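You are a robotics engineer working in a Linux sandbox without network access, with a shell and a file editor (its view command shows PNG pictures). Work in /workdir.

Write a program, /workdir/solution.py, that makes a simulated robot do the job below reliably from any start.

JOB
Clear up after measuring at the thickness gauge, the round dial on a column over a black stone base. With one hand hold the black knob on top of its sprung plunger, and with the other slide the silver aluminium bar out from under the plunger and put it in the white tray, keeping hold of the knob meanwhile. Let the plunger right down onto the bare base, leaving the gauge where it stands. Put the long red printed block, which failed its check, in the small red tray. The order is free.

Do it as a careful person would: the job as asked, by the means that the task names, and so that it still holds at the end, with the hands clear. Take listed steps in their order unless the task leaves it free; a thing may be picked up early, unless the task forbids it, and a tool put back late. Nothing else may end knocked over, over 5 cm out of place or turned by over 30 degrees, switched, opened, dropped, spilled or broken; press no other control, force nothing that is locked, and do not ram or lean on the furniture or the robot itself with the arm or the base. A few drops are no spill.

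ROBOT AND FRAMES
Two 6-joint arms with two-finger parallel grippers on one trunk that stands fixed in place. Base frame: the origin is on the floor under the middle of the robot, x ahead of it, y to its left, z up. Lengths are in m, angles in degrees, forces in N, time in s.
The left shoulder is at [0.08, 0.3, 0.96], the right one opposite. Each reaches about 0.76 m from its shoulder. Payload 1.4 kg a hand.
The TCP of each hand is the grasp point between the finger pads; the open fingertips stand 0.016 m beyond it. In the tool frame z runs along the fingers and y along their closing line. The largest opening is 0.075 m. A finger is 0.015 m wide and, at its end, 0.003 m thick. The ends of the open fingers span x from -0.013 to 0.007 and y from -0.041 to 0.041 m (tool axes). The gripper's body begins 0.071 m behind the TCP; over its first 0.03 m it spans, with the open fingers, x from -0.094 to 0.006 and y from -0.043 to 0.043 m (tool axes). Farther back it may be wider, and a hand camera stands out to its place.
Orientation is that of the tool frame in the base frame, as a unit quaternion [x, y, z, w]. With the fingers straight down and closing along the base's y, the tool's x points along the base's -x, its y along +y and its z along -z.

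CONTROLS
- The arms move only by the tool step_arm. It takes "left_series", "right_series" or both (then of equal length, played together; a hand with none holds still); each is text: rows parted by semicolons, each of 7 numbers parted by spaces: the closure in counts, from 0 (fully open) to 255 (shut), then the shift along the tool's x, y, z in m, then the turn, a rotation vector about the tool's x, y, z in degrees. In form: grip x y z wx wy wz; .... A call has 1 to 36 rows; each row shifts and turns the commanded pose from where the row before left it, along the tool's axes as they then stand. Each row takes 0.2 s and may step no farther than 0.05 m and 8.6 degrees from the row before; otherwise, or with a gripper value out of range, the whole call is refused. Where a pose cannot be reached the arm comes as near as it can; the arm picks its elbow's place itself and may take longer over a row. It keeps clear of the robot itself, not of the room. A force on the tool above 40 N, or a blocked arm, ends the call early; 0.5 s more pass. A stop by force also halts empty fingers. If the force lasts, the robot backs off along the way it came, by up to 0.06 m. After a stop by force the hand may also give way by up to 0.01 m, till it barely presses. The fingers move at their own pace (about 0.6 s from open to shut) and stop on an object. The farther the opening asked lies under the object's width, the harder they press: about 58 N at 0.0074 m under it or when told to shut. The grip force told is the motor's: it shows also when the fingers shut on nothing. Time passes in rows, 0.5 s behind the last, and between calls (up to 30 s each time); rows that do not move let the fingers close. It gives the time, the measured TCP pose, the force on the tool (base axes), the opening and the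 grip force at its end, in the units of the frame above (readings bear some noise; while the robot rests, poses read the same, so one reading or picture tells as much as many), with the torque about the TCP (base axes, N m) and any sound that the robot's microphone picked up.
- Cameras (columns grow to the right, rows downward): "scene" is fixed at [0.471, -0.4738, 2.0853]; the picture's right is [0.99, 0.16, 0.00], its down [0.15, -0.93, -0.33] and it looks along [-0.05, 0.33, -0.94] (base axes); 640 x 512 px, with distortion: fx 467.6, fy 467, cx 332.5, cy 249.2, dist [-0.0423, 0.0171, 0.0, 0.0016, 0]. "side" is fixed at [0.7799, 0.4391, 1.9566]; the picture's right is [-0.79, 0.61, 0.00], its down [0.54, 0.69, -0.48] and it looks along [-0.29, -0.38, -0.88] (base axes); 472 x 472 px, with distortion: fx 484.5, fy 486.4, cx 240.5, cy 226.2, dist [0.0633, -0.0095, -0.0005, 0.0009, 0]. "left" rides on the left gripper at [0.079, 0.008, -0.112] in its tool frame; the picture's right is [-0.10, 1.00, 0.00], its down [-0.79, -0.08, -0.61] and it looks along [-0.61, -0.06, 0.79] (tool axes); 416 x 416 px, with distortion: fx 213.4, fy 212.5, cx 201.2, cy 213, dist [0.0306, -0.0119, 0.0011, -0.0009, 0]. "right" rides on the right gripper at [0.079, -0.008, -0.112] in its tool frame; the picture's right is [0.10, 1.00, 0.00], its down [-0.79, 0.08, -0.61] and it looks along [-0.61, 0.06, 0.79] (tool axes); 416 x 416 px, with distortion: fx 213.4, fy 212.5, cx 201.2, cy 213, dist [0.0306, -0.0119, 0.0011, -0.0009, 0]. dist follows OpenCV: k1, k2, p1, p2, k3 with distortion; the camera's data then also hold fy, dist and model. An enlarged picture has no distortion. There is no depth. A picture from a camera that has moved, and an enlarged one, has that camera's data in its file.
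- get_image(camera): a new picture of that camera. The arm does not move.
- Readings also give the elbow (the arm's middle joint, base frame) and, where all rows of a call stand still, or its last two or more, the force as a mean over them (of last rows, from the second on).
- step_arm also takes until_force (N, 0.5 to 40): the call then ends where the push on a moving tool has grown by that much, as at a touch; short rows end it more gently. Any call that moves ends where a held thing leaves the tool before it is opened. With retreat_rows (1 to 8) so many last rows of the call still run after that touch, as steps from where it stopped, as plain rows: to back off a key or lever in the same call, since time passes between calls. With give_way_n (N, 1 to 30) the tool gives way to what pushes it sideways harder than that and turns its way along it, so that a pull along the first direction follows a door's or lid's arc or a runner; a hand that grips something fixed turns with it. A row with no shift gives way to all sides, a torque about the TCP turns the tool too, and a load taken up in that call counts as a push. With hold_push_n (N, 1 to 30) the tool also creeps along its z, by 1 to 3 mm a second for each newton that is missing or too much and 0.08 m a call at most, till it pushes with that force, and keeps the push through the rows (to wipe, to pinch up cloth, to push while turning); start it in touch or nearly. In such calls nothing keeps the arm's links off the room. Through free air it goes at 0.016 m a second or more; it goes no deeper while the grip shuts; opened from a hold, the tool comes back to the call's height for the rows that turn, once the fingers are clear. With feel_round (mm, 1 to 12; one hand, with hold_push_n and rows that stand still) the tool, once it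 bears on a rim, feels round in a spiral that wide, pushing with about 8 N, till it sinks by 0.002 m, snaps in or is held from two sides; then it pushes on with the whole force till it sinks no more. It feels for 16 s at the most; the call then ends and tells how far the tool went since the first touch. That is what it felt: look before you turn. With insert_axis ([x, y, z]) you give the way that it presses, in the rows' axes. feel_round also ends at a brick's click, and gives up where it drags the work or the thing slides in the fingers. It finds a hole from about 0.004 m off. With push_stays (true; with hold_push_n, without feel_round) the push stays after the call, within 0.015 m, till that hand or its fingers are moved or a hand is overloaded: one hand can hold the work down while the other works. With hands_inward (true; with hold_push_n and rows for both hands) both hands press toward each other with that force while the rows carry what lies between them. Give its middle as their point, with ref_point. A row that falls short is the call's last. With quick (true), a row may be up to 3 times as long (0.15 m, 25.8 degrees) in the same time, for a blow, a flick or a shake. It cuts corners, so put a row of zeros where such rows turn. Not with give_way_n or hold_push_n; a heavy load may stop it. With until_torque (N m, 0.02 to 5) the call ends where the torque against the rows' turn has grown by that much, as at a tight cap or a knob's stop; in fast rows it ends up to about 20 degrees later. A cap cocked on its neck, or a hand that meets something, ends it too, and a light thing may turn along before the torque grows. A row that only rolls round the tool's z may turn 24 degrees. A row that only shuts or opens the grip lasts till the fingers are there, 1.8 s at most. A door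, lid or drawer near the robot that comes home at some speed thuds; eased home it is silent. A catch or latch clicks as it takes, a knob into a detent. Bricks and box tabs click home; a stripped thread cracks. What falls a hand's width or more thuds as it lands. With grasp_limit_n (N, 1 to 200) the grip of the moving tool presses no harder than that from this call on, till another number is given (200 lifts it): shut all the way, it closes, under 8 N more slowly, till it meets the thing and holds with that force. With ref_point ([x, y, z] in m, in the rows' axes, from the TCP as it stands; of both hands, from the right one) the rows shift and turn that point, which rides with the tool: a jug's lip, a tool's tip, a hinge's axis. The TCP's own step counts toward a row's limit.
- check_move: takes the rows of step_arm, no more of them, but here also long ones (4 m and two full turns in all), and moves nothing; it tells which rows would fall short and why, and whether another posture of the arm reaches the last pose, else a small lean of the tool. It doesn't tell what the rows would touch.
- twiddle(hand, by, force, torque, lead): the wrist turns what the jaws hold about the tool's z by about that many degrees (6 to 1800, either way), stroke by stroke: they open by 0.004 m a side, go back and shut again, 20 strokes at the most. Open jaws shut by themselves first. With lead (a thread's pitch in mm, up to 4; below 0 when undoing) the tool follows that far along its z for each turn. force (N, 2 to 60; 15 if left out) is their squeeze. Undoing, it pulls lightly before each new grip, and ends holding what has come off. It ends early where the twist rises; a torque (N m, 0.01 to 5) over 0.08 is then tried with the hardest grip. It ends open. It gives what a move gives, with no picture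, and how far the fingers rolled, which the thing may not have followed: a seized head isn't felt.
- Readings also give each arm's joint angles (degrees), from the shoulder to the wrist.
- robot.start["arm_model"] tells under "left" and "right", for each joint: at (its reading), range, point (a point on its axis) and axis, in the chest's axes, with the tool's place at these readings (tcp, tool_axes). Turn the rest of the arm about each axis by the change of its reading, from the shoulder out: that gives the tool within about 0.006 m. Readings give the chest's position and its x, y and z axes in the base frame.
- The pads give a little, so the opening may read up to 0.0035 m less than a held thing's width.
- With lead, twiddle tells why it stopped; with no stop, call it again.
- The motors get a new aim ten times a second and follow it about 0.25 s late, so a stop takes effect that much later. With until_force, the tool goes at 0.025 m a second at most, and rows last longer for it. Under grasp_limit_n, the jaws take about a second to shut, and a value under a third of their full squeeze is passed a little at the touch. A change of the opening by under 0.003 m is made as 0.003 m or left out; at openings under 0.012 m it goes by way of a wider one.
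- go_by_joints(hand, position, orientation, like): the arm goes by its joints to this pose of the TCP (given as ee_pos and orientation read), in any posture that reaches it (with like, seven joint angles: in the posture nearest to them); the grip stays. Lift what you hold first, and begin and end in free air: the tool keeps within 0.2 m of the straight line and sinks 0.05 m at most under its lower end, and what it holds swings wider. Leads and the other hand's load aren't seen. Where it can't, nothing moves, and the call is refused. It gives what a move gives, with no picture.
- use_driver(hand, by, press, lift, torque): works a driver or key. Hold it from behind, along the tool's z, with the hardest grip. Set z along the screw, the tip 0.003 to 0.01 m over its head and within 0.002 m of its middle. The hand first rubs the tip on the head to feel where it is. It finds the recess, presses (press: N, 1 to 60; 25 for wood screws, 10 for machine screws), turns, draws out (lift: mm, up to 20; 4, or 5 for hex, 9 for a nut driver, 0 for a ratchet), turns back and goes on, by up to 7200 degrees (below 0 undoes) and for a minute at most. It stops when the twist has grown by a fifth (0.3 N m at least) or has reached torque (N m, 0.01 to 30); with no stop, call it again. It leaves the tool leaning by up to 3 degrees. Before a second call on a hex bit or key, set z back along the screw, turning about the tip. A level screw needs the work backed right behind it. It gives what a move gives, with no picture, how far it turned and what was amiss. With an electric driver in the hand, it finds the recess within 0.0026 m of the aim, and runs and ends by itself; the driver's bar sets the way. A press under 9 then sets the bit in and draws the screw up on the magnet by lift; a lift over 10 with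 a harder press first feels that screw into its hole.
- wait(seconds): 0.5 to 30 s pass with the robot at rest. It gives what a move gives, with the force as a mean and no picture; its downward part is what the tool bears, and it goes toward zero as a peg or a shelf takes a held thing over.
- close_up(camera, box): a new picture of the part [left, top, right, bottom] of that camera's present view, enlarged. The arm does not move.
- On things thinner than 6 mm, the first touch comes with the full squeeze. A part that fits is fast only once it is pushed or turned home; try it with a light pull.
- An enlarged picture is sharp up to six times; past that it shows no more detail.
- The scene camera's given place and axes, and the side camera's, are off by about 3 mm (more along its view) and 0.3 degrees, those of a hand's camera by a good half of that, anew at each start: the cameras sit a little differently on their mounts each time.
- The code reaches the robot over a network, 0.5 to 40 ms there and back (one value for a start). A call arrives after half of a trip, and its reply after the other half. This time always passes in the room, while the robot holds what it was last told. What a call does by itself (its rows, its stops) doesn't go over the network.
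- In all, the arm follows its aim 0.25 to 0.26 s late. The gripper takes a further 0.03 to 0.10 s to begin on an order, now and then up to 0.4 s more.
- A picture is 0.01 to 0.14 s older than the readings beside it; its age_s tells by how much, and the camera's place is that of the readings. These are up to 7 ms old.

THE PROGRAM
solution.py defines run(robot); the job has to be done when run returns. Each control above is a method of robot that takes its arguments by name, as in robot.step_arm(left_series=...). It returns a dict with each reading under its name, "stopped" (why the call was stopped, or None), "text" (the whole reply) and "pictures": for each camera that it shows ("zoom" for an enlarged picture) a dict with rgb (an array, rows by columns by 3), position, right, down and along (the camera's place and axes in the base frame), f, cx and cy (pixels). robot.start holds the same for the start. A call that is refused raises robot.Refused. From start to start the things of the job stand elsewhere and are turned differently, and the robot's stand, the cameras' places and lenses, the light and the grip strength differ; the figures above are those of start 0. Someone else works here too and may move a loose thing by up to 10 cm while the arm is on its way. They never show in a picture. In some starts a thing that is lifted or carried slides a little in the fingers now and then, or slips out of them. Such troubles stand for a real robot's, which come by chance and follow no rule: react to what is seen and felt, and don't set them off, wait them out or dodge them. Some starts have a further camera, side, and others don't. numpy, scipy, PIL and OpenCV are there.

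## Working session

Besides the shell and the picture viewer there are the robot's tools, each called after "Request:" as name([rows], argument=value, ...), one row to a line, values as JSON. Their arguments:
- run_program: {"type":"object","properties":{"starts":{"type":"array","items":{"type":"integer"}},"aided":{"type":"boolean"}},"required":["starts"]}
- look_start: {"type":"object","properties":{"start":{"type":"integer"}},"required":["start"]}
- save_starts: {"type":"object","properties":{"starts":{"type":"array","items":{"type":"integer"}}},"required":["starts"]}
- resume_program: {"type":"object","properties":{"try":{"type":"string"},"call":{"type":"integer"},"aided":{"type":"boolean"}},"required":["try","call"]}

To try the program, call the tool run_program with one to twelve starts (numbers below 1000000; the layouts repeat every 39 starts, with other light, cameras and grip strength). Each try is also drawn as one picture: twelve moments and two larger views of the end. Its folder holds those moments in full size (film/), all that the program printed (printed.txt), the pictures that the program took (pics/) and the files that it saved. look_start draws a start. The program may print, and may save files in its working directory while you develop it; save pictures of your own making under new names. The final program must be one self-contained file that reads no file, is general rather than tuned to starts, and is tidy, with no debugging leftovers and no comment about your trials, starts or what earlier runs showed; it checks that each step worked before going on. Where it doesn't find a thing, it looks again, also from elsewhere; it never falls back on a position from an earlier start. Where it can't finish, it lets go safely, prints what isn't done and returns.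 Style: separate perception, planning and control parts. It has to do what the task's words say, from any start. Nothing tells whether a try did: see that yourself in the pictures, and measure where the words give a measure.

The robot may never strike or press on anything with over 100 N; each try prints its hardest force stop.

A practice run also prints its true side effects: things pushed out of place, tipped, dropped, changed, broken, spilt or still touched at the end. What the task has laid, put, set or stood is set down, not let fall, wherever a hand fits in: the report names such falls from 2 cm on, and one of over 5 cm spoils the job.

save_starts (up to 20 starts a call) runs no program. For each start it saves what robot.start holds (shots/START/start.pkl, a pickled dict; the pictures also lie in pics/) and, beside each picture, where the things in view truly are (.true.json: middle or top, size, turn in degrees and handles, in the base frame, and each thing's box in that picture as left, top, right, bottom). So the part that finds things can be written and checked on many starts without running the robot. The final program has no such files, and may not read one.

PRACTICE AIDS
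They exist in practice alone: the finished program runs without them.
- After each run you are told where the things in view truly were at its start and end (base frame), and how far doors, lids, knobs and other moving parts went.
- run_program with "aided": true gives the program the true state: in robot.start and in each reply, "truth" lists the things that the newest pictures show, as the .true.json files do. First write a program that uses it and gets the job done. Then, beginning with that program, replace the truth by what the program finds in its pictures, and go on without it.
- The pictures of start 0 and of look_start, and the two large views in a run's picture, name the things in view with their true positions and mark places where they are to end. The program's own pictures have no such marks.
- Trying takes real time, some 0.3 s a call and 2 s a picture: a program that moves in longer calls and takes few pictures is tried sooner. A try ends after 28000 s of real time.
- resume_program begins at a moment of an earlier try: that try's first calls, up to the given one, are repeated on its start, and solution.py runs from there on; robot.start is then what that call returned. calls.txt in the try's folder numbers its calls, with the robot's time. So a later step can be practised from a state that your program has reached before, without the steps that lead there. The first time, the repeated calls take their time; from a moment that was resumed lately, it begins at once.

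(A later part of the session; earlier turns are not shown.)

```bash
cd /workdir/dev; cat src/45_plans.py
```

```text
# ======================================================================================
# Planning: where to look from, how to take hold and how to set down
# ======================================================================================

HOVER = 0.009                      # of fingers or load over what they are about to go down beside
GRIP_DEPTH = 0.013                 # of the fingertips under a thing's top
KNOB_LIFT, TRAY_LIFT = 0.012, 0.022
HANDY, AWKWARD = 6.4, 8            # costs up to which a way of laying a thing down is planned, and kept
LET_GO, EASE_OFF = 0.005, 0.003    # how much wider than a thing the fingers open in a tray, and in a snug one
SNUG = 0.004                       # play under which a thing goes into a tray nose first
PAD_SPAN = 0.027                   # length over which a slanting finger lies against a thing
PIVOT = 0.075                      # from the pads to the point about which the bar turns when they push its end aside
WALL_GAP = 0.028                   # opening of the fingers that go down round a wall
SKEWS = (0, -10, 10, -20, 20, -30, 30)         # by which the fingers may meet a thing and turn it
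COMFORT = np.array([6, 6, 14, 6, 6, 6])        # degrees of room at which a joint costs 1

# tool: the tool's pose in the thing's frame.
Grasp = collections.namedtuple("Grasp", "tool width opening")
# entry, release: the load's poses in the tray's frame as it passes the rim and as it is let go.
# tolerance: what the hand may miss them by, along its heading and across it.
Berth = collections.namedtuple("Berth", "entry release tolerance snug")


def strain(q):
    """Cost of a posture; it grows toward the ends of the joints' ranges."""
    if joint_room(q) < 2.5:
        return np.inf
    return ((COMFORT / (q - JOINT_LOW)) ** 2 + (COMFORT.min() / (JOINT_HIGH - q)) ** 2).sum()


def strain_over(arm, T, shift):
    """The greatest strain on motors or links in a pose and in that pose shifted."""
    return max(strain(model.joints(place)) for model in (arm, Arm(arm.side)) for place in (T, shifted(T, shift)))


def crowding(gap, least=0.002):
    return (0.004 / gap) ** 2 if gap > least else np.inf


def cheapest(options, extra, floor=0.0):
    """The best of (cost, option) pairs and its whole cost; extra(option) is the part of the
    cost that is slow to work out, and seldom under the floor."""
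    best, least = None, np.inf
    for cost, option in sorted(options, key=lambda pair: pair[0]):
        if cost + floor >= least:
            break
        cost += extra(option)
        if cost < least:
            best, least = option, cost
    return best, least


def pinch(rotation, place, tips):
    """The tool with its pads over a place and its lowest fingertip at the given height."""
    lowest = (finger_points(FINGER[:2], 0, 1) @ rotation[2]).min()
    return pose(rotation, (*(place - rotation[:2] @ PAD), tips - lowest))


def viewpoint(arm, point, heading, pitch, space):
    """A posture with the fingers pointing at a point from a safe distance, about as given."""
    straight = (arm.heading_to(point) - heading + 180) % 360 - 180
    options = []
    distances = (0.08, 0.1, 0.13, 0.16, 0.2)
    for back, share, steepness in itertools.product(distances, np.linspace(0, 1, 6), (0, -10, 10, -20)):
        rotation = tool_rotation(heading + share * straight, pitch + share * (50 - pitch) + steepness)
        T = pose(rotation, point - back * rotation[:, 2])
        options.append((strain_over(arm, T, 0.01 * Z) + 20 * back + share + abs(steepness) / 30, arm.joints(T)))
    hand = hand_spheres(OPEN)
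    return cheapest(options, lambda q: crowding(space.clearance(arm, q, hand), 0.035))[0]


def gripped(thing, T, grasp):
    """A thing in the tool frame, once the fingers at T have shut on it and squared it up."""
    load = inverse(T) @ thing.pose
    across = load[:3, np.abs(load[1, :2]).argmax()]
    squaring = Rotation.align_vectors([Y], [across * np.sign(across[1])])[0].as_rotvec()
    load = swivel(PAD, 1, np.degrees(squaring)) @ load
    return thing.at(shifted(load, -apply(load @ grasp.tool, PAD)[1] * Y))


def skewed(tool, width, skew, room):
    """A grasp that meets a thing askew by some degrees, with some room beside the fingers."""
    span = width / np.cos(np.radians(skew)) + PAD_SPAN * abs(np.tan(np.radians(skew)))
    return Grasp(swivel(apply(tool, PAD), skew) @ tool, width, min(span + room, OPEN))


def holds(thing, leaning=False):
    """Tool poses and widths for pinching a lying thing from above, at its middle or toward its
    nearer end. At the farthest reach the fingers take it by the very edge. Of a leaning thing
    they may take the farther end, and less of its height."""
    for heading, pitch in itertools.product((0, 90, 180, 270), range(30, 125, 5)):
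        along, across = np.abs(thing.size[:2] @ turn(Z, heading)[:2, :2])
        offsets = [0, 0.27 * along] if along > across and (pitch < 60 or leaning) else [0]
        offsets += [-0.27 * along] if leaning else [along / 2 - 0.007] if pitch < 40 else []
        for offset, depth in itertools.product(offsets, (GRIP_DEPTH, 0.008)[:1 + leaning]) if across < OPEN else ():
            place = -offset * turn(Z, heading)[:2, 0]
            yield pinch(tool_rotation(heading, pitch), place, thing.size[2] - depth), across


def off_centre(thing, tool):
    """Cost of holding a thing away from its middle; it leaps where little of the pads is on it."""
    offset = np.abs(apply(tool, PAD)[:2])
    return 20 * offset.sum() + 5 * ((thing.size[:2] / 2 - offset).min() < 0.009)


def approach(arm, thing, tool, width, space, skews=SKEWS):
    """The best grasp that leads to a hold, and its cost. That favours a square grasp with room
    beside the fingers, a steep hand and the thing's middle."""
    options = []
    for skew in skews if width < OPEN - 0.02 else (0,):
        for room in (0.026,) if skew else (0.012, 0.026):
            grasp = skewed(tool, width, skew, room)
            options.append((strain_over(arm, thing.pose @ grasp.tool, 0.04 * Z) + (skew / 15) ** 2
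                            + 0.008 / (grasp.opening - width), grasp))

    def crowded(grasp):
        stages = [(0, grasp.opening)]
        stages += [] if thing.level else [(0.035, grasp.opening), (0, (grasp.opening + width) / 2), (0, width)]
        return crowding(min(space.clearance(arm, arm.joints(shifted(thing.pose @ grasp.tool, rise * Z)),
                                            hand_spheres(opening, 0.005, 0.004)) for rise, opening in stages))

    best, cost = cheapest(options, crowded)
    return best, cost + ((heading_and_pitch(tool)[1] - 65) / 45) ** 2 + off_centre(thing, tool)


def beds(kind, tray):
    """The ways in which a thing lies in the middle of a tray with play all round: (yaw, play)."""
    yaws = np.arange(0, 360, 3)
    plays = np.array([(tray.size[:2] / 2 - TRAY_WALL - np.abs(turn(Z, yaw)[:2, :2]) @ kind.size[:2] / 2).min()
                      for yaw in yaws])
    return [(yaw, play) for yaw, play in zip(yaws, plays) if play > 0.62 * plays.max()]


def berths(load, tray):
    """Ways to lower the load, whose pose is that in the tool frame, to the floor of a tray. A snug
    fit is entered nose first and on a slant, so that the nose finds the wall."""
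    by_ends = abs(load.pose[1, 0]) > 0.7
    for yaw, play in beds(load, tray):
        if play > SNUG:
            tilts, slant, tolerance = range(-20, 21, 5), 0, (min(play / 3, 0.003),) * 2
        elif by_ends:
            tilts, slant, tolerance = (0,), 0, (0.002, play / 3)
        else:
            tilts, slant, tolerance = (-12, 12), 1, (0.0017, 0.0013)
        for tilt in tilts:
            lying = load.at(pose(turn(Z, yaw) @ turn(Y, tilt)))
            nose = slant * np.sign(tilt) * turn(Z, yaw)[:, 0]
            centred = shifted(lying.pose, (*-lying.middle[:2], -lying.corners()[:, 2].min()))
            yield Berth(shifted(centred, tray.size[2] * Z - 0.0025 * nose),
                        shifted(centred, TRAY_FLOOR * Z + 0.007 * nose), tolerance, play <= SNUG)


def placement(arm, load, width, tray, space, near=None):
    """The best berth in which the load is let go as low as the fingers can follow, and its cost."""
    to_tool, options = inverse(load.pose), []
    for berth in berths(load, tray):
        T = tray.pose @ berth.release @ to_tool
        way_in = difference(T, tray.pose @ berth.entry @ to_tool)[0] + 2 * HOVER * Z
        fall = load.at(berth.release).middle[2] - TRAY_FLOOR - load.size[2] / 2
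        cost = (strain_over(arm, T, way_in) + fall / 0.008 + (0.0008 / min(berth.tolerance)) ** 2
                + (min(heading_and_pitch(T)[1] - 55, 0) / 30) ** 2)
        options.append((cost + (0 if near is None else apart(T, near)[1] / 15), berth))
    hand = hand_spheres(width + LET_GO, 0.003, 0.005)

    def rise(berth):
        spheres = carried(tray.pose @ berth.release @ to_tool, hand)
        return next((height for height in np.arange(0, 0.017, 0.001)
                     if space.gaps(spheres + (0, 0, height, 0)).min() > 0.0025), np.inf)

    def extra(berth):
        if space.gaps(arm.link_spheres(arm.joints(tray.pose @ berth.release @ to_tool))[3:]).min() < 0.005:
            return np.inf
        height = rise(berth)
        tail = load.at(berth.release).corners()[:, 2].max() - load.size[2] + height
        return height / 0.008 + (max(tail - tray.size[2] + 0.002, 0) / 0.002 if berth.snug else 0)

    best, cost = cheapest(options, extra)
    return best and best._replace(release=shifted(best.release, rise(best) * Z)), cost


def free_spots(thing, space, origin):
    """Poses on the bench near the origin that keep a thing apart from all others."""
    beside = apply(inverse(space.bench), origin)[1]
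    for x, y in itertools.product((0.06, 0.09, 0.13), beside + np.linspace(-0.25, 0.25, 11)):
        spot = space.bench @ pose(place=(x, y, 0))
        if all(other.distance(spot[None, :3, 3])[0] > thing.size[0] / 2 + 0.02 for other in space.things):
            yield from (spot @ pose(turn(Z, yaw)) for yaw in range(0, 360, 15))


def stopover(arm, load, tray, space, origin):
    """The tool's pose for setting its load down on the bench, near the origin, and its cost. If
    there is a tray, the load has to lie so that it can be taken anew in a way that serves for that."""
    suited = [(tool, width) for tool, width in (holds(load) if tray else ())
              if placement(arm, load.at(inverse(tool)), width, tray, space)[1] < HANDY]
    if tray and not suited:
        return None, np.inf
    hand = hand_spheres(OPEN, padding=0.004)
    leanings = {tilt: load.at(pose()).tipped(Y, tilt).pose @ inverse(load.pose) for tilt in (0, -8, 8, -16, 16)}
    options = [(strain_over(arm, spot @ tool, 0.03 * Z) + 4 * np.linalg.norm(spot[:2, 3] - origin[:2]) + abs(tilt) / 4,
                (spot, spot @ tool)) for spot in free_spots(load, space, origin) for tilt, tool in leanings.items()]

    def extra(option):
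        spot, T = option
        if space.clearance(arm, arm.joints(T), hand) < 0.003:
            return np.inf
        return min((approach(arm, load.at(spot), *hold, space, (0,))[1] for hold in suited), default=0)

    best, cost = cheapest(options, extra, 2.5)
    return best and best[1], cost


def grasps(arm, thing, space):
    """All ways of taking a lying thing: their cost, the grasp, and the thing in the tool frame."""
    for tool, width in holds(thing, not thing.level):
        grasp, cost = approach(arm, thing, tool, width, space)
        if grasp:
            yield cost, grasp, thing.at(inverse(tool))


def choose_grasp(arm, thing, tray, space, near=None):
    """The best grasp that also serves to lay the thing in the tray; failing that, the best one
    that serves for a stopover; or None."""
    options = [(cost + (0 if near is None else apart(thing.pose @ grasp.tool, near)[1] / 15), (grasp, load))
               for cost, grasp, load in grasps(arm, thing, space)]

    def direct(option):
        cost = placement(arm, option[1], option[0].width, tray, space)[1]
        return cost if cost < HANDY else np.inf

    best, least = cheapest(options, direct)
    for cost, (grasp, load) in sorted(options, key=lambda pair: pair[0])[:3]:
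        if least > cost + AWKWARD and stopover(arm, load, tray, space, thing.middle)[1] < np.inf:
            return grasp
    return best and best[0]


def knob_grasp(arm, plunger, space):
    """The tool's pose for holding the knob, in the plunger's frame, and its cost. At the farthest
    reach the hand points upward and takes the knob with the fingertips."""
    knob = apply(plunger.pose, KNOB_HEIGHT * Z)
    options = []
    for swing, pitch, short in itertools.product((0, -15, 15, -30, 30), (15, 5, 25, -5, -21), (0, 0.006, 0.008, 0.01)):
        rotation = tool_rotation(arm.heading_to(knob) + swing, pitch)
        T = pose(rotation, knob - rotation @ (PAD / 2 + short * Z))
        options.append((max(strain_over(arm, T, KNOB_LIFT * Z), strain_over(arm, T, -BAR.size[2] * Z))
                        + abs(swing) / 60 + abs(pitch - 15) / 60 + short / 0.002, T))
    hand = hand_spheres(OPEN)
    best, cost = cheapest(options, lambda T: crowding(space.clearance(arm, arm.joints(T), hand) / 4))
    return (None if best is None else inverse(plunger.pose) @ best), cost


def last_rest(bar, gauge, way):
    """The shift that draws the bar this way as far as the gauge's base still bears it, or None
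    if it is about there."""
    bounds = gauge.size[:2] / 2 - 0.012
    wanted = apply(inverse(gauge.pose), bar.middle + 0.1 * way)
    shift = apply(gauge.pose, (*np.clip(wanted[:2], -bounds, bounds), wanted[2])) - bar.middle
    return shift if np.linalg.norm(shift) > 0.012 else None


def swept(arm, bar, T):
    """The tool's pose and the bar, once open fingers that meet its end askew have swung aside and
    turned it into line with them."""
    along = bar.pose[:3, 0] * np.sign(bar.pose[:3, 0] @ T[:3, 2])
    pivot, aside = apply(T, PAD) + PIVOT * along, PIVOT * along @ T[:3, 1]
    if abs(aside) < 0.01:
        return T, bar
    T = swivel(arm.root, np.degrees(aside / np.linalg.norm(pivot - arm.root))) @ T
    return T, bar.at(swivel(pivot, -np.degrees(np.arcsin(along @ T[:3, 1]))) @ bar.pose)


def end_grasp(arm, bar, gauge, space):
    """A grasp of the bar from its nearer end, and its cost. Where the arm cannot line up with the
    bar, it is askew. The grasp that is kept for the tray is as far in as there is room for."""
    end = np.sign((arm.root - bar.middle) @ bar.pose[:3, 0])
    heading = 90 + 90 * end
    swing = np.clip((arm.heading_to(bar.middle) - yaw_of(bar.pose) - heading + 180) % 360 - 180, -42, 42)
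    care = 1.0 if (bar.middle - gauge.middle) @ bar.pose[:3, 0] * end > 0.025 else 0.3
    options = []
    for pitch, inset, share in itertools.product(range(8, 52, 2), np.arange(0.012, 0.05, 0.004), (0, 0.4, 0.7, 0.85, 1)):
        tool = pinch(tool_rotation(heading, pitch), np.array([end * (bar.size[0] / 2 - inset), 0]), 0.005)
        grasp = skewed(tool, bar.size[1], share * swing, 0.02)
        T = bar.pose @ grasp.tool
        poise = 25 * (0.05 - inset) + min((pitch - 39) ** 2 / 64, abs(pitch - 39) / 8)
        options.append((strain_over(arm, T, 0.05 * np.cross(Z, T[:3, 1])) + 8 * share + care * poise, grasp))

    def extra(grasp):
        T, hand = bar.pose @ grasp.tool, hand_spheres(grasp.opening, 0.005)
        beside = (hand[:, 3] == 0) & (apply(grasp.tool, hand[:, :3])[:, 2] < bar.size[2])
        gaps = [space.gaps(carried(backed(place, way), hand[~beside])).min()
                for place in (T, swept(arm, bar, T)[0]) for way in (0, 0.03, 0.06)]
        return 4 * crowding(min(gaps)) + crowding(space.clearance(arm, arm.joints(T), hand)) / 10

    return cheapest(options, extra)


def extraction(arm, bar, gauge, space):
    """The cost of taking the bar off the gauge, its last grasp, and the bar in the tool frame."""
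    total = 0.0
    for _ in range(2):
        grasp, cost = end_grasp(arm, bar, gauge, space)
        if grasp is None:
            return np.inf, None, None
        T, bar = swept(arm, bar, bar.pose @ grasp.tool)
        load, total = gripped(bar, T, grasp), total + cost
        shift = last_rest(load.at(T @ load.pose), gauge, np.cross(Z, T[:3, 1]))
        if shift is None:
            break
        bar = load.at(shifted(T, shift) @ load.pose)
    return total, grasp, load


# ======================================================================================
# Planning: bringing a tray within reach
# ======================================================================================

def in_place(T, home):
    """Whether a tray has gone so little from its place that it may be left there."""
    distance, angle = apart(T, home)
    return distance < 0.042 and angle < 25


def tray_gaps(tray, space):
    """How far a tray is from the bench's front edge, and from each other thing."""
    points = apply(tray.pose, along_outline(*tray.size[:2] / 2, 0.005, 0.01, 0.01)[:, :3])
    return np.min([apply(inverse(space.bench), points)[:, 0], *(thing.distance(points) for thing in space.things)], axis=1)


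def slides_freely(tray, goal, space):
    """Whether a tray stays on the bench and apart from other things on its way to the goal."""
    space = Space([thing for thing in space.things if not is_over(thing, tray)], space.bench)
    least = np.minimum(tray_gaps(tray, space), 0.01) - 0.001
    return all((tray_gaps(tray.at(between(tray.pose, goal, share)), space) > least).all() for share in np.linspace(0, 1, 9))


def needs_lifting(tray, goal, space):
    """Whether a tray has far to go, and something is in its way."""
    return apart(tray.pose, goal)[0] > 0.17 and not slides_freely(tray, goal, space)


def wall_holds(tray, firm):
    """Tool poses for pinching a wall of a tray from above, some way in from its nearer end, with
    their costs. A firm hold is a deep one."""
    bites = [(0.036, 0.012)] + ([] if firm else [(0.024, 0.007), (0.028, 0.007)])
    for heading, side in itertools.product((0, 90, 180, 270), (-1, 1)):
        rotation = turn(Z, heading)[:2, :2]
        along, across = np.abs(tray.size[:2] @ rotation) / 2
        for pitch, (inset, depth) in itertools.product(range(27, 90, 6), bites):
            place = rotation @ (inset - along, side * (across - TRAY_WALL / 2))
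            tool = pinch(tool_rotation(heading, pitch), place, tray.size[2] - depth)
            yield 0.014 / depth + ((pitch - 65) / 45) ** 2, tool


def wall_grasp(arm, tray, goal, space):
    """The best grasp of a wall for moving a tray to the goal, and its cost."""
    options, hand, crowded = [], hand_spheres(WALL_GAP, 0.003, 0.003), space.including(tray)
    for cost, tool in wall_holds(tray, needs_lifting(tray, goal, space)):
        cost += strain_over(arm, goal @ tool, 0.03 * Z)
        for skew in (0, -15, 15, -30, 30) if cost < np.inf else ():
            first = swivel(apply(tool, PAD), skew) @ tool
            options.append((cost + strain_over(arm, tray.pose @ first, 0.03 * Z) + (skew / 25) ** 2, (first, tool)))

    def extra(option):
        first, last = arm.joints(tray.pose @ option[0]), arm.joints(goal @ option[1])
        return crowding(crowded.clearance(arm, first, hand)) + crowding(space.clearance(arm, last, hand))

    best, cost = cheapest(options, extra)
    return best and Grasp(best[0], TRAY_WALL, WALL_GAP), cost


def near_places(arm, tray, home, space):
    """Poses near its home to which a tray can be slid toward an arm, with their costs."""
    for distance, bearing, spin in itertools.product((0.02, 0.035, 0.08, 0.11, 0.14), (0, -25, 25), range(-44, 45, 11)):
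        way = -turn(Z, arm.heading_to(home[:3, 3]) + bearing)[:, 0]
        T = shifted(swivel(home[:3, 3], spin) @ home, distance * way)
        if slides_freely(tray, T, space):
            yield 3 * distance + abs(spin) / 200 + 3 * (not in_place(T, home)), T


def far_places(arm, tray, home, space):
    """Free poses on the bench, all round an arm, to which a tray can be carried, with their costs."""
    inward = -turn(Z, arm.heading_to(home[:3, 3]))[:, 0]
    for swing, distance in itertools.product(range(-60, 61, 5), np.arange(0.1, 0.31, 0.04)):
        moved = tray.at(swivel(arm.root, swing) @ shifted(home, distance * inward))
        depth = apply(inverse(space.bench), moved.corners())[:, 0].max()
        if tray_gaps(moved, space).min() > 0.03 and depth < WORK_STRIP - 0.02:
            yield 3 * apart(moved.pose, home)[0], moved.pose


def serving(places, arm, tray, home, loads, space):
    """Adds to the cost of each place for a tray that of laying one of the loads, as grasps() gives
    them, in it there. A tray that its load fills has to stay in place: it could not be moved back."""
    snug = beds(loads[0][2], tray)[0][1] < SNUG
    for cost, T in places(arm, tray, home, space):
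        if in_place(T, home) or not snug:
            there = space.including(tray.at(T))
            laying = [(taking, placement(arm, load, grasp.width, tray.at(T), there)[1]) for taking, grasp, load in loads]
            yield cost + min((sum(pair) for pair in laying if pair[1] < HANDY), default=np.inf), T
```

```bash
cd /workdir/dev; cat src/60_job.py
```

```text
# ======================================================================================
# Control: the skills
# ======================================================================================

FIRM_GRIP, LIGHT_GRIP = 40, 20     # N


class Worker:
    """What one hand can do with the help of the eyes."""

    def __init__(self, hand, eyes):
        self.hand, self.eyes = hand, eyes
        self.width = None          # of what it holds
        self.knob = None           # while it holds the knob: its pose with the plunger right down
        self.baffled = False       # whether its last look found nothing

    # ---- getting about

    def space(self, *ignored):
        return Space(self.eyes.others(*ignored), self.eyes.bench, self.eyes.rig.other(self.hand).spheres())

    def travel(self, q):
        """Goes to a posture clear of everything; with a load, as low as it can."""
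        hand = self.hand
        if joint_room(q) < 0:
            raise Setback(f"the {hand.side} arm does not reach that far")
        way = (hand.arm, hand.joints, q, hand.shape(), self.space())
        if hand.load:
            hand.move(low_path(*way) or find_path(*way, 0.012) or any_path(*way), CARRY)
            self.check_load()
        else:
            hand.move(any_path(*way), TRAVEL)

    def withdraw(self):
        hand, space = self.hand, self.space()
        if space.clearance(hand.arm, hand.joints, hand.shape()) < (0.008 if hand.load else 0.02):
            hand.move(way_out(hand.arm, hand.joints, hand.shape(), space), SLOW)

    def depart(self, shift):
        """Glides away from a place by a shift or, if the arm cannot, by some other way out."""
        hand = self.hand
        path = straight_path(hand.arm, hand.joints, shifted(hand.pose, shift))
        hand.move(path or way_out(hand.arm, hand.joints, hand.shape(), self.space()), SLOW)

    def park(self, swing=0):
        self.withdraw()
        self.travel(at_rest(swing))

    # ---- looking

    def locate(self, kind):
        """Finds a thing from above; if need be with the arm out of the way, or with the hand's
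        own camera."""
        if self.eyes.confirm(kind):
            return
        if self.hand.load:
            self.eyes.rig.wait(1.5)
            if self.eyes.find(kind):
                return
            self.stop_over(None)
        for swing in (0, -40, 25):
            self.park(swing)
            if self.eyes.find(kind) or self.eyes.search(kind, self.hand.side):
                return
        raise Setback(f"the {kind.name} is not to be seen")

    def inspect(self, kind):
        """Looks from close by for a thing that may have fallen, or been knocked aside."""
        eyes, point = self.eyes, self.eyes[kind].middle
        near = [other for other in eyes.others(PLUNGER, BLOCK, BAR) if other.distance(point[None])[0] < 0.06]
        self.hand.open()
        self.travel(viewpoint(self.hand.arm, point, self.hand.arm.heading_to(point), 75, self.space()))
        for other in near:
            eyes.look(self.hand, other, spread=0.003)
        return eyes.look_round(self.hand, kind, 0.021, SURE) or eyes.look_round(self.hand, kind, 0.054, SURE)

    def trace(self, kind):
        """Finds the block or the bar, which may lie on or in another thing, or lean against it."""
        eyes = self.eyes
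        if eyes.knows(kind) and not eyes.trusts(kind) and self.inspect(kind):
            return
        if not (eyes.trusts(kind) and eyes.bearers(kind)):
            self.locate(kind)
            if eyes.bearers(kind) and not self.inspect(kind):
                raise Setback(f"the {kind.name} is not to be made out")

    def look(self, *kinds, spread=0.002):
        """Gives those of the things that the hand's camera finds; the first has to be among them.
        If one look after another fails, it is the calibration that has been led astray."""
        seen = self.eyes.look(self.hand, *kinds, spread=spread)
        if not seen:
            if self.baffled:
                self.hand.calibration.unlearn()
            self.eyes.rig.wait(2)
            seen = self.eyes.look(self.hand, *kinds, spread=spread + 0.003)
        self.baffled = not seen
        if not seen:
            self.eyes.doubt(kinds[0])
            raise Setback(f"the {kinds[0].name} is not where it was")
        return seen

    def view(self, point, heading, pitch, *kinds, spread=0.003):
        """Looks at things from a distance."""
        self.travel(viewpoint(self.hand.arm, point, heading, pitch, self.space()))
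        return self.look(*kinds, spread=spread)

    def align(self, wanted, tolerances, *kinds):
        """Looks and corrects until the hand is seen to be at the pose that wanted() gives."""
        hand = self.hand
        for _ in range(6):
            goal = wanted()
            weights = strictness(goal, *tolerances)
            if max(np.divide(apart(hand.pose, goal), (CREEP, 3))) > 1:
                hand.creep(goal, weights, 0)
            hand.settle(goal, 1.3 * weights)
            self.look(*kinds, spread=0.001)
            if hand.miss(wanted(), weights) <= 1:
                return
        if hand.miss(wanted(), weights) > 2:
            raise Setback(f"the {hand.side} hand does not line up with the {kinds[0].name}")

    def descend(self, corners, tolerances, near_enough):
        """Creeps down through some poses. Where the hand stays above its way, it ends over the
        last pose if it is near enough to that, and else goes back up."""
        hand, corners, sag = self.hand, [self.hand.pose, *corners], self.hand.sag
        stops = [between(a, b, share) for a, b in zip(corners, corners[1:])
                 for share in np.linspace(0, 1, max(round(apart(a, b)[0] / CREEP), 1) + 1)[1:]]
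        end = stops[-1]
        for stop in stops:
            hand.creep(stop, strictness(stop, *tolerances, 0.003), 1)
            if hand.pose[2, 3] > stop[2, 3] + 0.005:
                hand.relax(sag)
                if hand.pose[2, 3] > end[2, 3] + near_enough:
                    hand.glide(corners[0])
                    raise Setback(f"something is in the way of the {hand.side} hand")
                end = shifted(end, (hand.pose[2, 3] - end[2, 3]) * Z)
                break
        hand.settle(end, strictness(end, *tolerances, 0.003), 1)

    # ---- picking and placing

    def take(self, kind, grasp, force=FIRM_GRIP):
        hand = self.hand
        hand.shut(force)
        if not hand.grips(grasp.width):
            self.eyes.doubt(kind)
            raise Setback(f"the {kind.name} is not squarely between the fingers")
        hand.load, self.width = gripped(self.eyes[kind], hand.pose, grasp), grasp.width
        self.eyes.forget(kind)

    def check_load(self):
        if not self.hand.grips(self.width):
            raise Setback(f"the {self.hand.load.name} has slipped out of the fingers")

    def fallen(self):
        """The load as it comes to lie if it leaves the fingers now."""
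        held = self.hand.held
        return held.resting() if len(held.walls) else next(resting_places(held, self.eyes.others(held), 0))

    def let_go(self, room):
        self.check_load()
        self.eyes.keep(self.fallen())
        self.hand.open(self.width + room)

    def reach_down(self, grasp, *scene):
        """Brings the open fingers down round the last of these things, which lies in the first."""
        hand, eyes, kind = self.hand, self.eyes, scene[-1]
        above = GRIP_DEPTH + HOVER + max(BENCH + brim(scene[0]) - apply(eyes[kind].pose, eyes[kind].size * Z)[2], 0)
        across = np.clip((grasp.opening - grasp.width) / 6, 0.0008, 0.002)

        def over(height):
            T = eyes[kind].pose @ grasp.tool
            return shifted(T, height * (Z - T[2, 1] * T[:3, 1]))

        hand.open(grasp.opening)
        self.travel(hand.arm.joints(over(above + HOVER / 2)))
        self.look(*scene)
        self.align(lambda: over(above), (0.003, across, 0.003), *scene)
        self.descend([over(0)], (0.003, 1.5 * across), 0.006)

    def pick(self, kind, tray):
        """Takes a lying thing, in a way that serves for the tray."""
        hand, eyes = self.hand, self.eyes

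        def choose(near=None):
            grasp = choose_grasp(hand.arm, eyes[kind], eyes[tray], self.space(kind), near)
            if grasp is None:
                raise OutOfReach(f"the {kind.name} or the {tray.name} is out of reach")
            return grasp

        scene = eyes.bearers(kind) + [kind]
        if scene[0].name != tray.name:
            self.locate(tray)
        first = choose()
        hand.open()
        if kind not in self.view(eyes[kind].middle, *heading_and_pitch(eyes[kind].pose @ first.tool), *scene):
            eyes.doubt(kind)
            raise Setback(f"the {kind.name} is not where it was")
        if scene[0].name != tray.name and not eyes.confirm(tray):
            raise Setback(f"the {tray.name} is not where it was")
        grasp = choose(near=eyes[kind].pose @ first.tool)
        self.reach_down(grasp, *scene)
        self.take(kind, grasp)
        if scene[0].name == GAUGE.name:
            self.withdraw()
        else:
            self.depart((brim(scene[0]) + 0.008) * Z)

    def carry_over(self, tray, T):
        """Brings the load over a tray; if that has gone, the hand goes back to clear the view."""
        hand, start = self.hand, self.hand.pose
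        self.travel(hand.arm.joints(T))
        try:
            self.look(tray, spread=0.003)
        except Setback:
            self.travel(hand.arm.joints(shifted(start, max(T[2, 3] - start[2, 3], 0) * Z)))
            raise

    def lay(self, tray):
        """Lays the load in a tray; False if it is not held in a way that serves for that."""
        hand, eyes, kind = self.hand, self.eyes, self.hand.load

        def plan(near=None):
            berth, cost = placement(hand.arm, hand.load, self.width, eyes[tray], self.space(), near)
            return berth if cost < (AWKWARD if near is None else 2 * AWKWARD) else None

        def tool(load_pose, height=0.0):
            return shifted(eyes[tray].pose @ load_pose @ inverse(hand.load.pose), height * Z)

        berth = plan()
        if berth:
            self.carry_over(tray, tool(berth.entry, 1.6 * HOVER))
            berth = plan(near=tool(berth.release))
        if berth is None:
            return False
        self.align(lambda: tool(berth.entry, HOVER), (*berth.tolerance, 0.003), tray)
        self.check_load()
        self.descend([tool(berth.entry), tool(berth.release)], 1.3 * np.array(berth.tolerance), 0.01)
        self.let_go(EASE_OFF if berth.snug else LET_GO)
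        eyes.doubt(kind)
        self.rise_from(tray)
        return True

    def rise_from(self, tray):
        hand = self.hand
        hand.creep(shifted(hand.pose, 0.012 * Z), strictness(hand.pose, 0.003, 0.002, 0.005), 0)
        self.depart((BENCH + tray.size[2] + 0.025 - hand.pose[2, 3]) * Z)

    def stop_over(self, tray):
        """Sets the load down on the bench; given a tray, so that it can be taken anew for that."""
        hand = self.hand
        T, _ = stopover(hand.arm, hand.load, tray and self.eyes[tray], self.space(), hand.held.middle)
        if T is None:
            raise OutOfReach(f"there is no good place for the {hand.load.name}")
        self.travel(hand.arm.joints(shifted(T, 0.025 * Z)))
        hand.creep(shifted(T, -0.003 * Z), strictness(T, 0.004, 0.004, 0.003), 1)
        self.let_go(0.02)
        self.withdraw()

    def put(self, kind, tray):
        """One go at getting a thing into a tray, from wherever it is now."""
        hand, eyes, stopovers = self.hand, self.eyes, 0
        for _ in range(4):
            if hand.load:
                self.locate(tray)
            else:
                self.trace(kind)
                if eyes.knows(tray) and lies_in(eyes[kind], eyes[tray]):
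                    return
                self.pick(kind, tray)
            if self.lay(tray):
                self.look(tray, spread=0.003)
                if eyes.look_round(hand, kind, 0.021, CERTAIN) and lies_in(eyes[kind], eyes[tray]):
                    return
                eyes.doubt(kind)
            elif stopovers < 2:
                self.stop_over(tray)
                stopovers += 1
            else:
                raise OutOfReach(f"the {tray.name} is too far off")
        raise Setback(f"the {kind.name} does not lie in the {tray.name}")

    def lift_tray_to(self, T):
        """Carries the tray, level, to over a pose of the tool."""
        hand, arm = self.hand, self.hand.arm
        ends = [arm.joints(shifted(end, TRAY_LIFT * Z)) for end in (hand.pose, T)]
        path = level_path(arm, *ends, hand.shape(), self.space())
        hand.move(path and [hand.joints, *path], CARRY)
        self.check_load()

    def move_tray(self, tray, offset):
        """Pinches a wall of a tray and slides it to a pose, given in the frame of its home; round
        what is in the way, it is carried."""
        hand, eyes = self.hand, self.eyes

        def goal():
            return eyes.homes.get(tray.name, eyes[tray].pose) @ offset

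        def choose():
            grasp, _ = wall_grasp(hand.arm, eyes[tray], goal(), self.space(tray))
            if grasp is None:
                raise Setback(f"the {tray.name} is out of reach")
            return grasp

        heading, pitch = heading_and_pitch(eyes[tray].pose @ choose().tool)
        hand.open()
        self.withdraw()
        self.view(eyes[tray].middle, heading, pitch, tray)
        grasp = choose()
        self.reach_down(grasp, tray)
        stood = eyes[tray]
        contents = [thing for thing in eyes.others(tray) if is_over(thing, stood)]
        eyes.homes.setdefault(tray.name, stood.pose)
        place = eyes.homes[tray.name] @ offset
        self.take(tray, grasp, LIGHT_GRIP)
        try:
            eyes.forget(*contents)
            T = shifted(place @ inverse(hand.held.pose) @ hand.pose, 0.001 * Z)
            if needs_lifting(stood, place, self.space()):
                self.lift_tray_to(T)
            hand.creep(T, strictness(T, 0.003, 0.003, 0.002), 3)
        finally:
            eyes.keep(self.fallen())
            eyes.keep(*(thing.at(eyes[tray].pose @ inverse(stood.pose) @ thing.pose) for thing in contents))
            hand.open(WALL_GAP - 0.008)
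        self.rise_from(tray)
        self.look(tray, spread=0.004)
        if max(np.divide(apart(eyes[tray].pose, place), (0.015, 10))) > 1:
            raise Setback(f"the {tray.name} has not come along")

    # ---- the knob

    def choose_grip(self):
        grip, _ = knob_grasp(self.hand.arm, self.eyes[PLUNGER], self.space(PLUNGER))
        if grip is None:
            raise Setback("the knob is out of reach")
        return grip

    def spheres_at_knob(self):
        arm = self.hand.arm
        return arm.spheres(arm.joints(self.eyes[PLUNGER].pose @ self.choose_grip()), hand_spheres(KNOB_WIDTH))

    def hold_knob(self):
        hand, eyes = self.hand, self.eyes

        def knob(back=0.0):
            T = eyes[PLUNGER].pose @ grip
            return shifted(T, -back * T[:3, 2])

        grip = self.choose_grip()
        hand.open()
        self.withdraw()
        self.view(eyes[GAUGE].middle + 0.02 * Z, heading_and_pitch(knob())[0], 42, *eyes.gauge_parts())
        self.travel(hand.arm.joints(knob(0.045)))
        self.look(GAUGE, PLUNGER)
        hand.glide(knob())
        self.look(GAUGE, PLUNGER)
        self.align(knob, (0.003, 0.001, 0.002), GAUGE, PLUNGER)
        hand.shut(LIGHT_GRIP)
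        if not hand.grips(KNOB_WIDTH):
            raise Setback("the knob is not between the fingers")
        self.knob = shifted(hand.pose, (BENCH + STONE - eyes[PLUNGER].pose[2, 3]) * Z)

    def move_plunger(self, height):
        """Moves the plunger's foot toward a height over the base; gives the height that it got to."""
        hand, goal = self.hand, shifted(self.knob, height * Z)
        self.check_knob()
        hand.creep(goal, strictness(goal, 0.002, 0.0015, 0.002), 3)
        self.check_knob()
        reached = hand.pose[2, 3] - self.knob[2, 3]
        self.eyes.keep(plunger_on(self.eyes[GAUGE].pose, reached))
        return reached

    def check_knob(self):
        if not self.hand.grips(KNOB_WIDTH):
            raise Setback("the knob has slipped out of the fingers")

    def plunger_rest(self):
        """The height over the base of what lies under the plunger."""
        under = apply(self.eyes[GAUGE].pose, [(PLUNGER_X, 0, STONE + 0.01)])
        return BAR.size[2] if self.eyes.knows(BAR) and self.eyes[BAR].distance(under)[0] < 0.003 else 0.0

    def lower_plunger(self):
        """Lowers the plunger until it bears on what is under it, lets go, and gives the height
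        that it is then seen at."""
        rest = self.plunger_rest()
        for beyond in (0.005, 0.01):
            if self.move_plunger(rest - beyond) > rest - beyond + 0.0025:
                break
        self.leave_knob()
        self.look(GAUGE, PLUNGER, spread=0.003)
        return self.eyes[PLUNGER].pose[2, 3] - BENCH - STONE

    def leave_knob(self):
        self.hand.open()
        self.knob = None
        self.eyes.keep(plunger_on(self.eyes[GAUGE].pose, self.plunger_rest()))
        self.depart(-0.05 * self.hand.pose[:3, 2])

    # ---- the bar on the gauge

    def choose_end(self):
        grasp, _ = end_grasp(self.hand.arm, self.eyes[BAR], self.eyes[GAUGE], self.space(BAR))
        if grasp is None:
            raise Setback("the bar is out of reach")
        return grasp

    def reach_for_bar(self):
        """Brings the open fingers round the end of the bar; gives the grasp."""
        hand, eyes = self.hand, self.eyes
        T = eyes[BAR].pose @ self.choose_end().tool
        hand.open()
        self.view(T[:3, 3], *heading_and_pitch(T), GAUGE, BAR, PLUNGER)
        grasp = self.choose_end()
        hand.open(grasp.opening)
        self.travel(hand.arm.joints(shifted(backed(eyes[BAR].pose @ grasp.tool, 0.035), 0.008 * Z)))
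        return self.close_in()

    def close_in(self):
        hand, eyes = self.hand, self.eyes
        self.look(GAUGE, BAR, PLUNGER)
        grasp = self.choose_end()
        if grasp.opening > hand.opening + 0.003:
            hand.open(grasp.opening)
        self.align(lambda: eyes[BAR].pose @ grasp.tool, (0.002, 0.0015, 0.002), GAUGE, BAR, PLUNGER)
        return grasp

    def take_end(self, grasp):
        """Turns the bar into line with the open fingers, takes it and sees how it sits in them."""
        hand, eyes = self.hand, self.eyes
        T, bar = swept(hand.arm, eyes[BAR], hand.pose)
        if bar is not eyes[BAR]:
            eyes.keep(bar)
            hand.creep(T, strictness(T, 0.002, 0.003, 0.002), 2)
        self.take(BAR, grasp)
        eyes.look(hand, GAUGE, PLUNGER)

    def slide_bar_out(self, grasp):
        """Draws the bar as far as the base bears it, takes it anew nearer to its middle and draws
        it clear of the plunger."""
        hand, eyes = self.hand, self.eyes
        self.take_end(grasp)
        shift = last_rest(hand.held, eyes[GAUGE], np.cross(Z, hand.pose[:3, 1]))
        if shift is not None:
            hand.creep(shifted(hand.pose, shift + 0.002 * Z), strictness(hand.pose, 0.003, 0.002, 0.002), 2)
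            self.let_go(0.02)
            self.take_end(self.close_in())
        start, back = hand.pose, np.cross(Z, hand.pose[:3, 1])
        way = max(((eyes[PLUNGER].middle - hand.held.corners()) @ back).max(), 0) + 0.016
        hand.creep(shifted(start, way * back + 0.004 * Z), strictness(start, 0.003, 0.002, 0.002), 0)
        self.depart(0.024 * back + 0.012 * Z)

    # ---- after a setback

    def recover(self):
        """Opens fingers that have lost what they held, and gets clear of things."""
        hand = self.hand
        if self.knob is not None:
            if not hand.grips(KNOB_WIDTH):
                self.leave_knob()
            return
        if hand.closure == 255 and not (hand.load and hand.grips(self.width)):
            if hand.load:
                self.eyes.keep(self.fallen())
                self.eyes.doubt(hand.load)
            hand.open(hand.opening + 0.025)
        self.withdraw()

    def stand_down(self):
        """Gently gives up whatever the hand still holds."""
        if self.knob is not None:
            self.lower_plunger()
        elif self.hand.load:
            self.stop_over(None)


# ======================================================================================
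# The job
# ======================================================================================

class Job:
    def __init__(self, robot):
        self.rig = Rig(robot)
        self.eyes = Eyes(self.rig)
        self.workers = [Worker(hand, self.eyes) for hand in self.rig.hands.values()]

    def persist(self, step, *arguments, tries=5):
        """Carries out a step, anew after each setback. Gives the last setback if all tries fail."""
        for _ in range(tries):
            try:
                step(*arguments)
                return None
            except Setback as setback:
                reason = setback
            for worker in self.workers:
                with contextlib.suppress(Setback):
                    worker.recover()
        return reason

    def nearest(self, *kinds):
        """The worker that has the shortest reach to all of these things."""
        places = [self.eyes[kind].middle for kind in kinds if self.eyes.knows(kind)]
        return min(self.workers, key=lambda worker: max(
            (np.linalg.norm(place - worker.hand.arm.root) for place in places), default=0))

    def survey(self):
        """Draws the arms back and finds the gauge, and with it the bench; notes the other things."""
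        for hand in self.rig.hands.values():
            hand.move([hand.joints, at_rest(hand.joints[0])], TRAVEL)
        self.workers[-1].locate(GAUGE)
        self.eyes.bench = self.eyes[GAUGE].pose @ pose(place=-GAUGE.size[0] / 2 * X)
        for kind in (RED_TRAY, BLOCK, WHITE_TRAY):
            self.eyes.find(kind)

    def mover(self, tray, goal):
        """The free worker for which it is easiest to move a tray to a pose, and the cost."""
        free = [worker for worker in self.workers if worker.knob is None]
        return cheapest([(0, worker) for worker in free],
                        lambda worker: wall_grasp(worker.hand.arm, self.eyes[tray], goal, worker.space(tray))[1])

    def bring(self, tray, goal):
        worker, _ = self.mover(tray, goal)
        if worker is None:
            raise Setback(f"the {tray.name} is out of reach")
        worker.move_tray(tray, inverse(self.eyes.homes.get(tray.name, self.eyes[tray].pose)) @ goal)
        worker.park()

    def fetch(self, tray, arm, loads, space, hindrance=lambda tray: 0):
        """Has a tray brought to where an arm can lay one of the loads in it."""
        home = self.eyes.homes.get(tray.name, self.eyes[tray].pose)
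        for places in (near_places, far_places):
            options = serving(places, arm, self.eyes[tray], home, loads, space)
            goal, _ = cheapest(options, lambda T: hindrance(tray.at(T)) + self.mover(tray, T)[1] / 4, 1.5)
            if goal is not None:
                return self.bring(tray, goal)
        raise Setback(f"the {tray.name} cannot be brought within reach")

    def stow(self, worker, kind, tray):
        """One go at getting a thing into its tray, which is brought nearer if it has to be."""
        try:
            worker.put(kind, tray)
        except OutOfReach:
            worker.stand_down()
            loads = sorted(grasps(worker.hand.arm, self.eyes[kind], worker.space(kind)), key=lambda way: way[0])
            if not loads:
                raise Setback(f"the {kind.name} is out of reach") from None
            self.fetch(tray, worker.hand.arm, loads[:24], worker.space(tray))
            worker.put(kind, tray)

    def clear_block(self):
        busy = [worker for worker in self.workers if worker.hand.load]
        self.stow(busy[0] if busy else self.nearest(BLOCK, RED_TRAY), BLOCK, RED_TRAY)

    def ready_tray(self, holder, puller):
        """Sees to it that the bar, as it comes off the gauge, can be laid in the white tray, past
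        the arm that holds the knob."""
        arm, eyes = puller.hand.arm, self.eyes
        tray, rest = eyes[WHITE_TRAY], Space(eyes.others(BAR, WHITE_TRAY), eyes.bench, holder.spheres_at_knob())

        def drawing(tray):
            return extraction(arm, eyes[BAR], eyes[GAUGE], rest.including(tray))

        cost, grasp, load = drawing(tray)
        farther = tray.at(shifted(tray.pose, 0.012 * turn(Z, arm.heading_to(tray.middle))[:, 0]))
        if grasp and placement(arm, load, grasp.width, farther, rest.including(farther))[1] > HANDY:
            self.fetch(WHITE_TRAY, arm, [(0, grasp, load)], rest, lambda tray: drawing(tray)[0] - cost)

    def put_back(self, tray):
        """Brings a tray back to where it stood, unless it is near enough to that."""
        home = self.eyes.homes.get(tray.name)
        if home is not None and not in_place(self.eyes[tray].pose, home):
            self.bring(tray, home)

    def cast(self):
        """Who holds the knob, and who takes the bar."""
        def cost(pair):
            holder, puller = pair
            return (knob_grasp(holder.hand.arm, self.eyes[PLUNGER], holder.space(PLUNGER))[1]
                    + AWKWARD * (puller is not self.nearest(WHITE_TRAY))
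                    + end_grasp(puller.hand.arm, self.eyes[BAR], self.eyes[GAUGE], puller.space(BAR))[1])

        least, pair = min(((cost(pair), pair) for pair in itertools.permutations(self.workers)), key=lambda item: item[0])
        if least == np.inf:
            raise Setback("the hands cannot reach both the knob and the bar")
        return pair

    def clear_gauge(self, holder, puller):
        """One go at getting the bar into its tray while the knob is held."""
        eyes = self.eyes
        if holder.knob is None:
            puller.locate(WHITE_TRAY)
            if holder.plunger_rest():
                holder.locate(GAUGE)
                self.ready_tray(holder, puller)
            holder.hold_knob()
        if not puller.hand.load:
            puller.trace(BAR)
        if BAR in eyes.gauge_parts():
            grasp = puller.reach_for_bar()
            if holder.move_plunger(BAR.size[2] + KNOB_LIFT) < BAR.size[2] + KNOB_LIFT / 2:
                raise Setback("the plunger does not come up")
            puller.slide_bar_out(grasp)
        self.stow(puller, BAR, WHITE_TRAY)

    def finish_gauge(self, holder):
        if holder.knob is None:
            holder.hold_knob()
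        if holder.lower_plunger() > 0.005:
            raise Setback("the plunger is not down on the base")

    def report(self, what, setback):
        if setback:
            print(f"Not done: {what}, because {setback}.")
        return not setback

    def release_all(self):
        for worker in sorted(self.workers, key=lambda worker: worker.knob is not None):
            self.report(f"freeing the {worker.hand.side} hand", self.persist(worker.stand_down))

    def work(self):
        if not self.report("anything", self.persist(self.survey, tries=2)):
            return
        self.report("putting the block in the red tray", self.persist(self.clear_block, tries=10))
        self.release_all()
        try:
            holder, puller = self.cast()
        except Setback as setback:
            self.report("clearing the gauge", setback)
            return
        if self.report("putting the bar in the white tray", self.persist(self.clear_gauge, holder, puller, tries=10)):
            self.persist(puller.park)
            self.report("lowering the plunger", self.persist(self.finish_gauge, holder, tries=2))

    def run(self):
        try:
            self.work()
        finally:
            self.release_all()
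            for tray in (WHITE_TRAY, RED_TRAY):
                self.report(f"putting the {tray.name} back", self.persist(self.put_back, tray, tries=3))
            for worker in self.workers:
                self.report(f"drawing back the {worker.hand.side} arm", self.persist(worker.park))


def run(robot):
    Job(robot).run()
```

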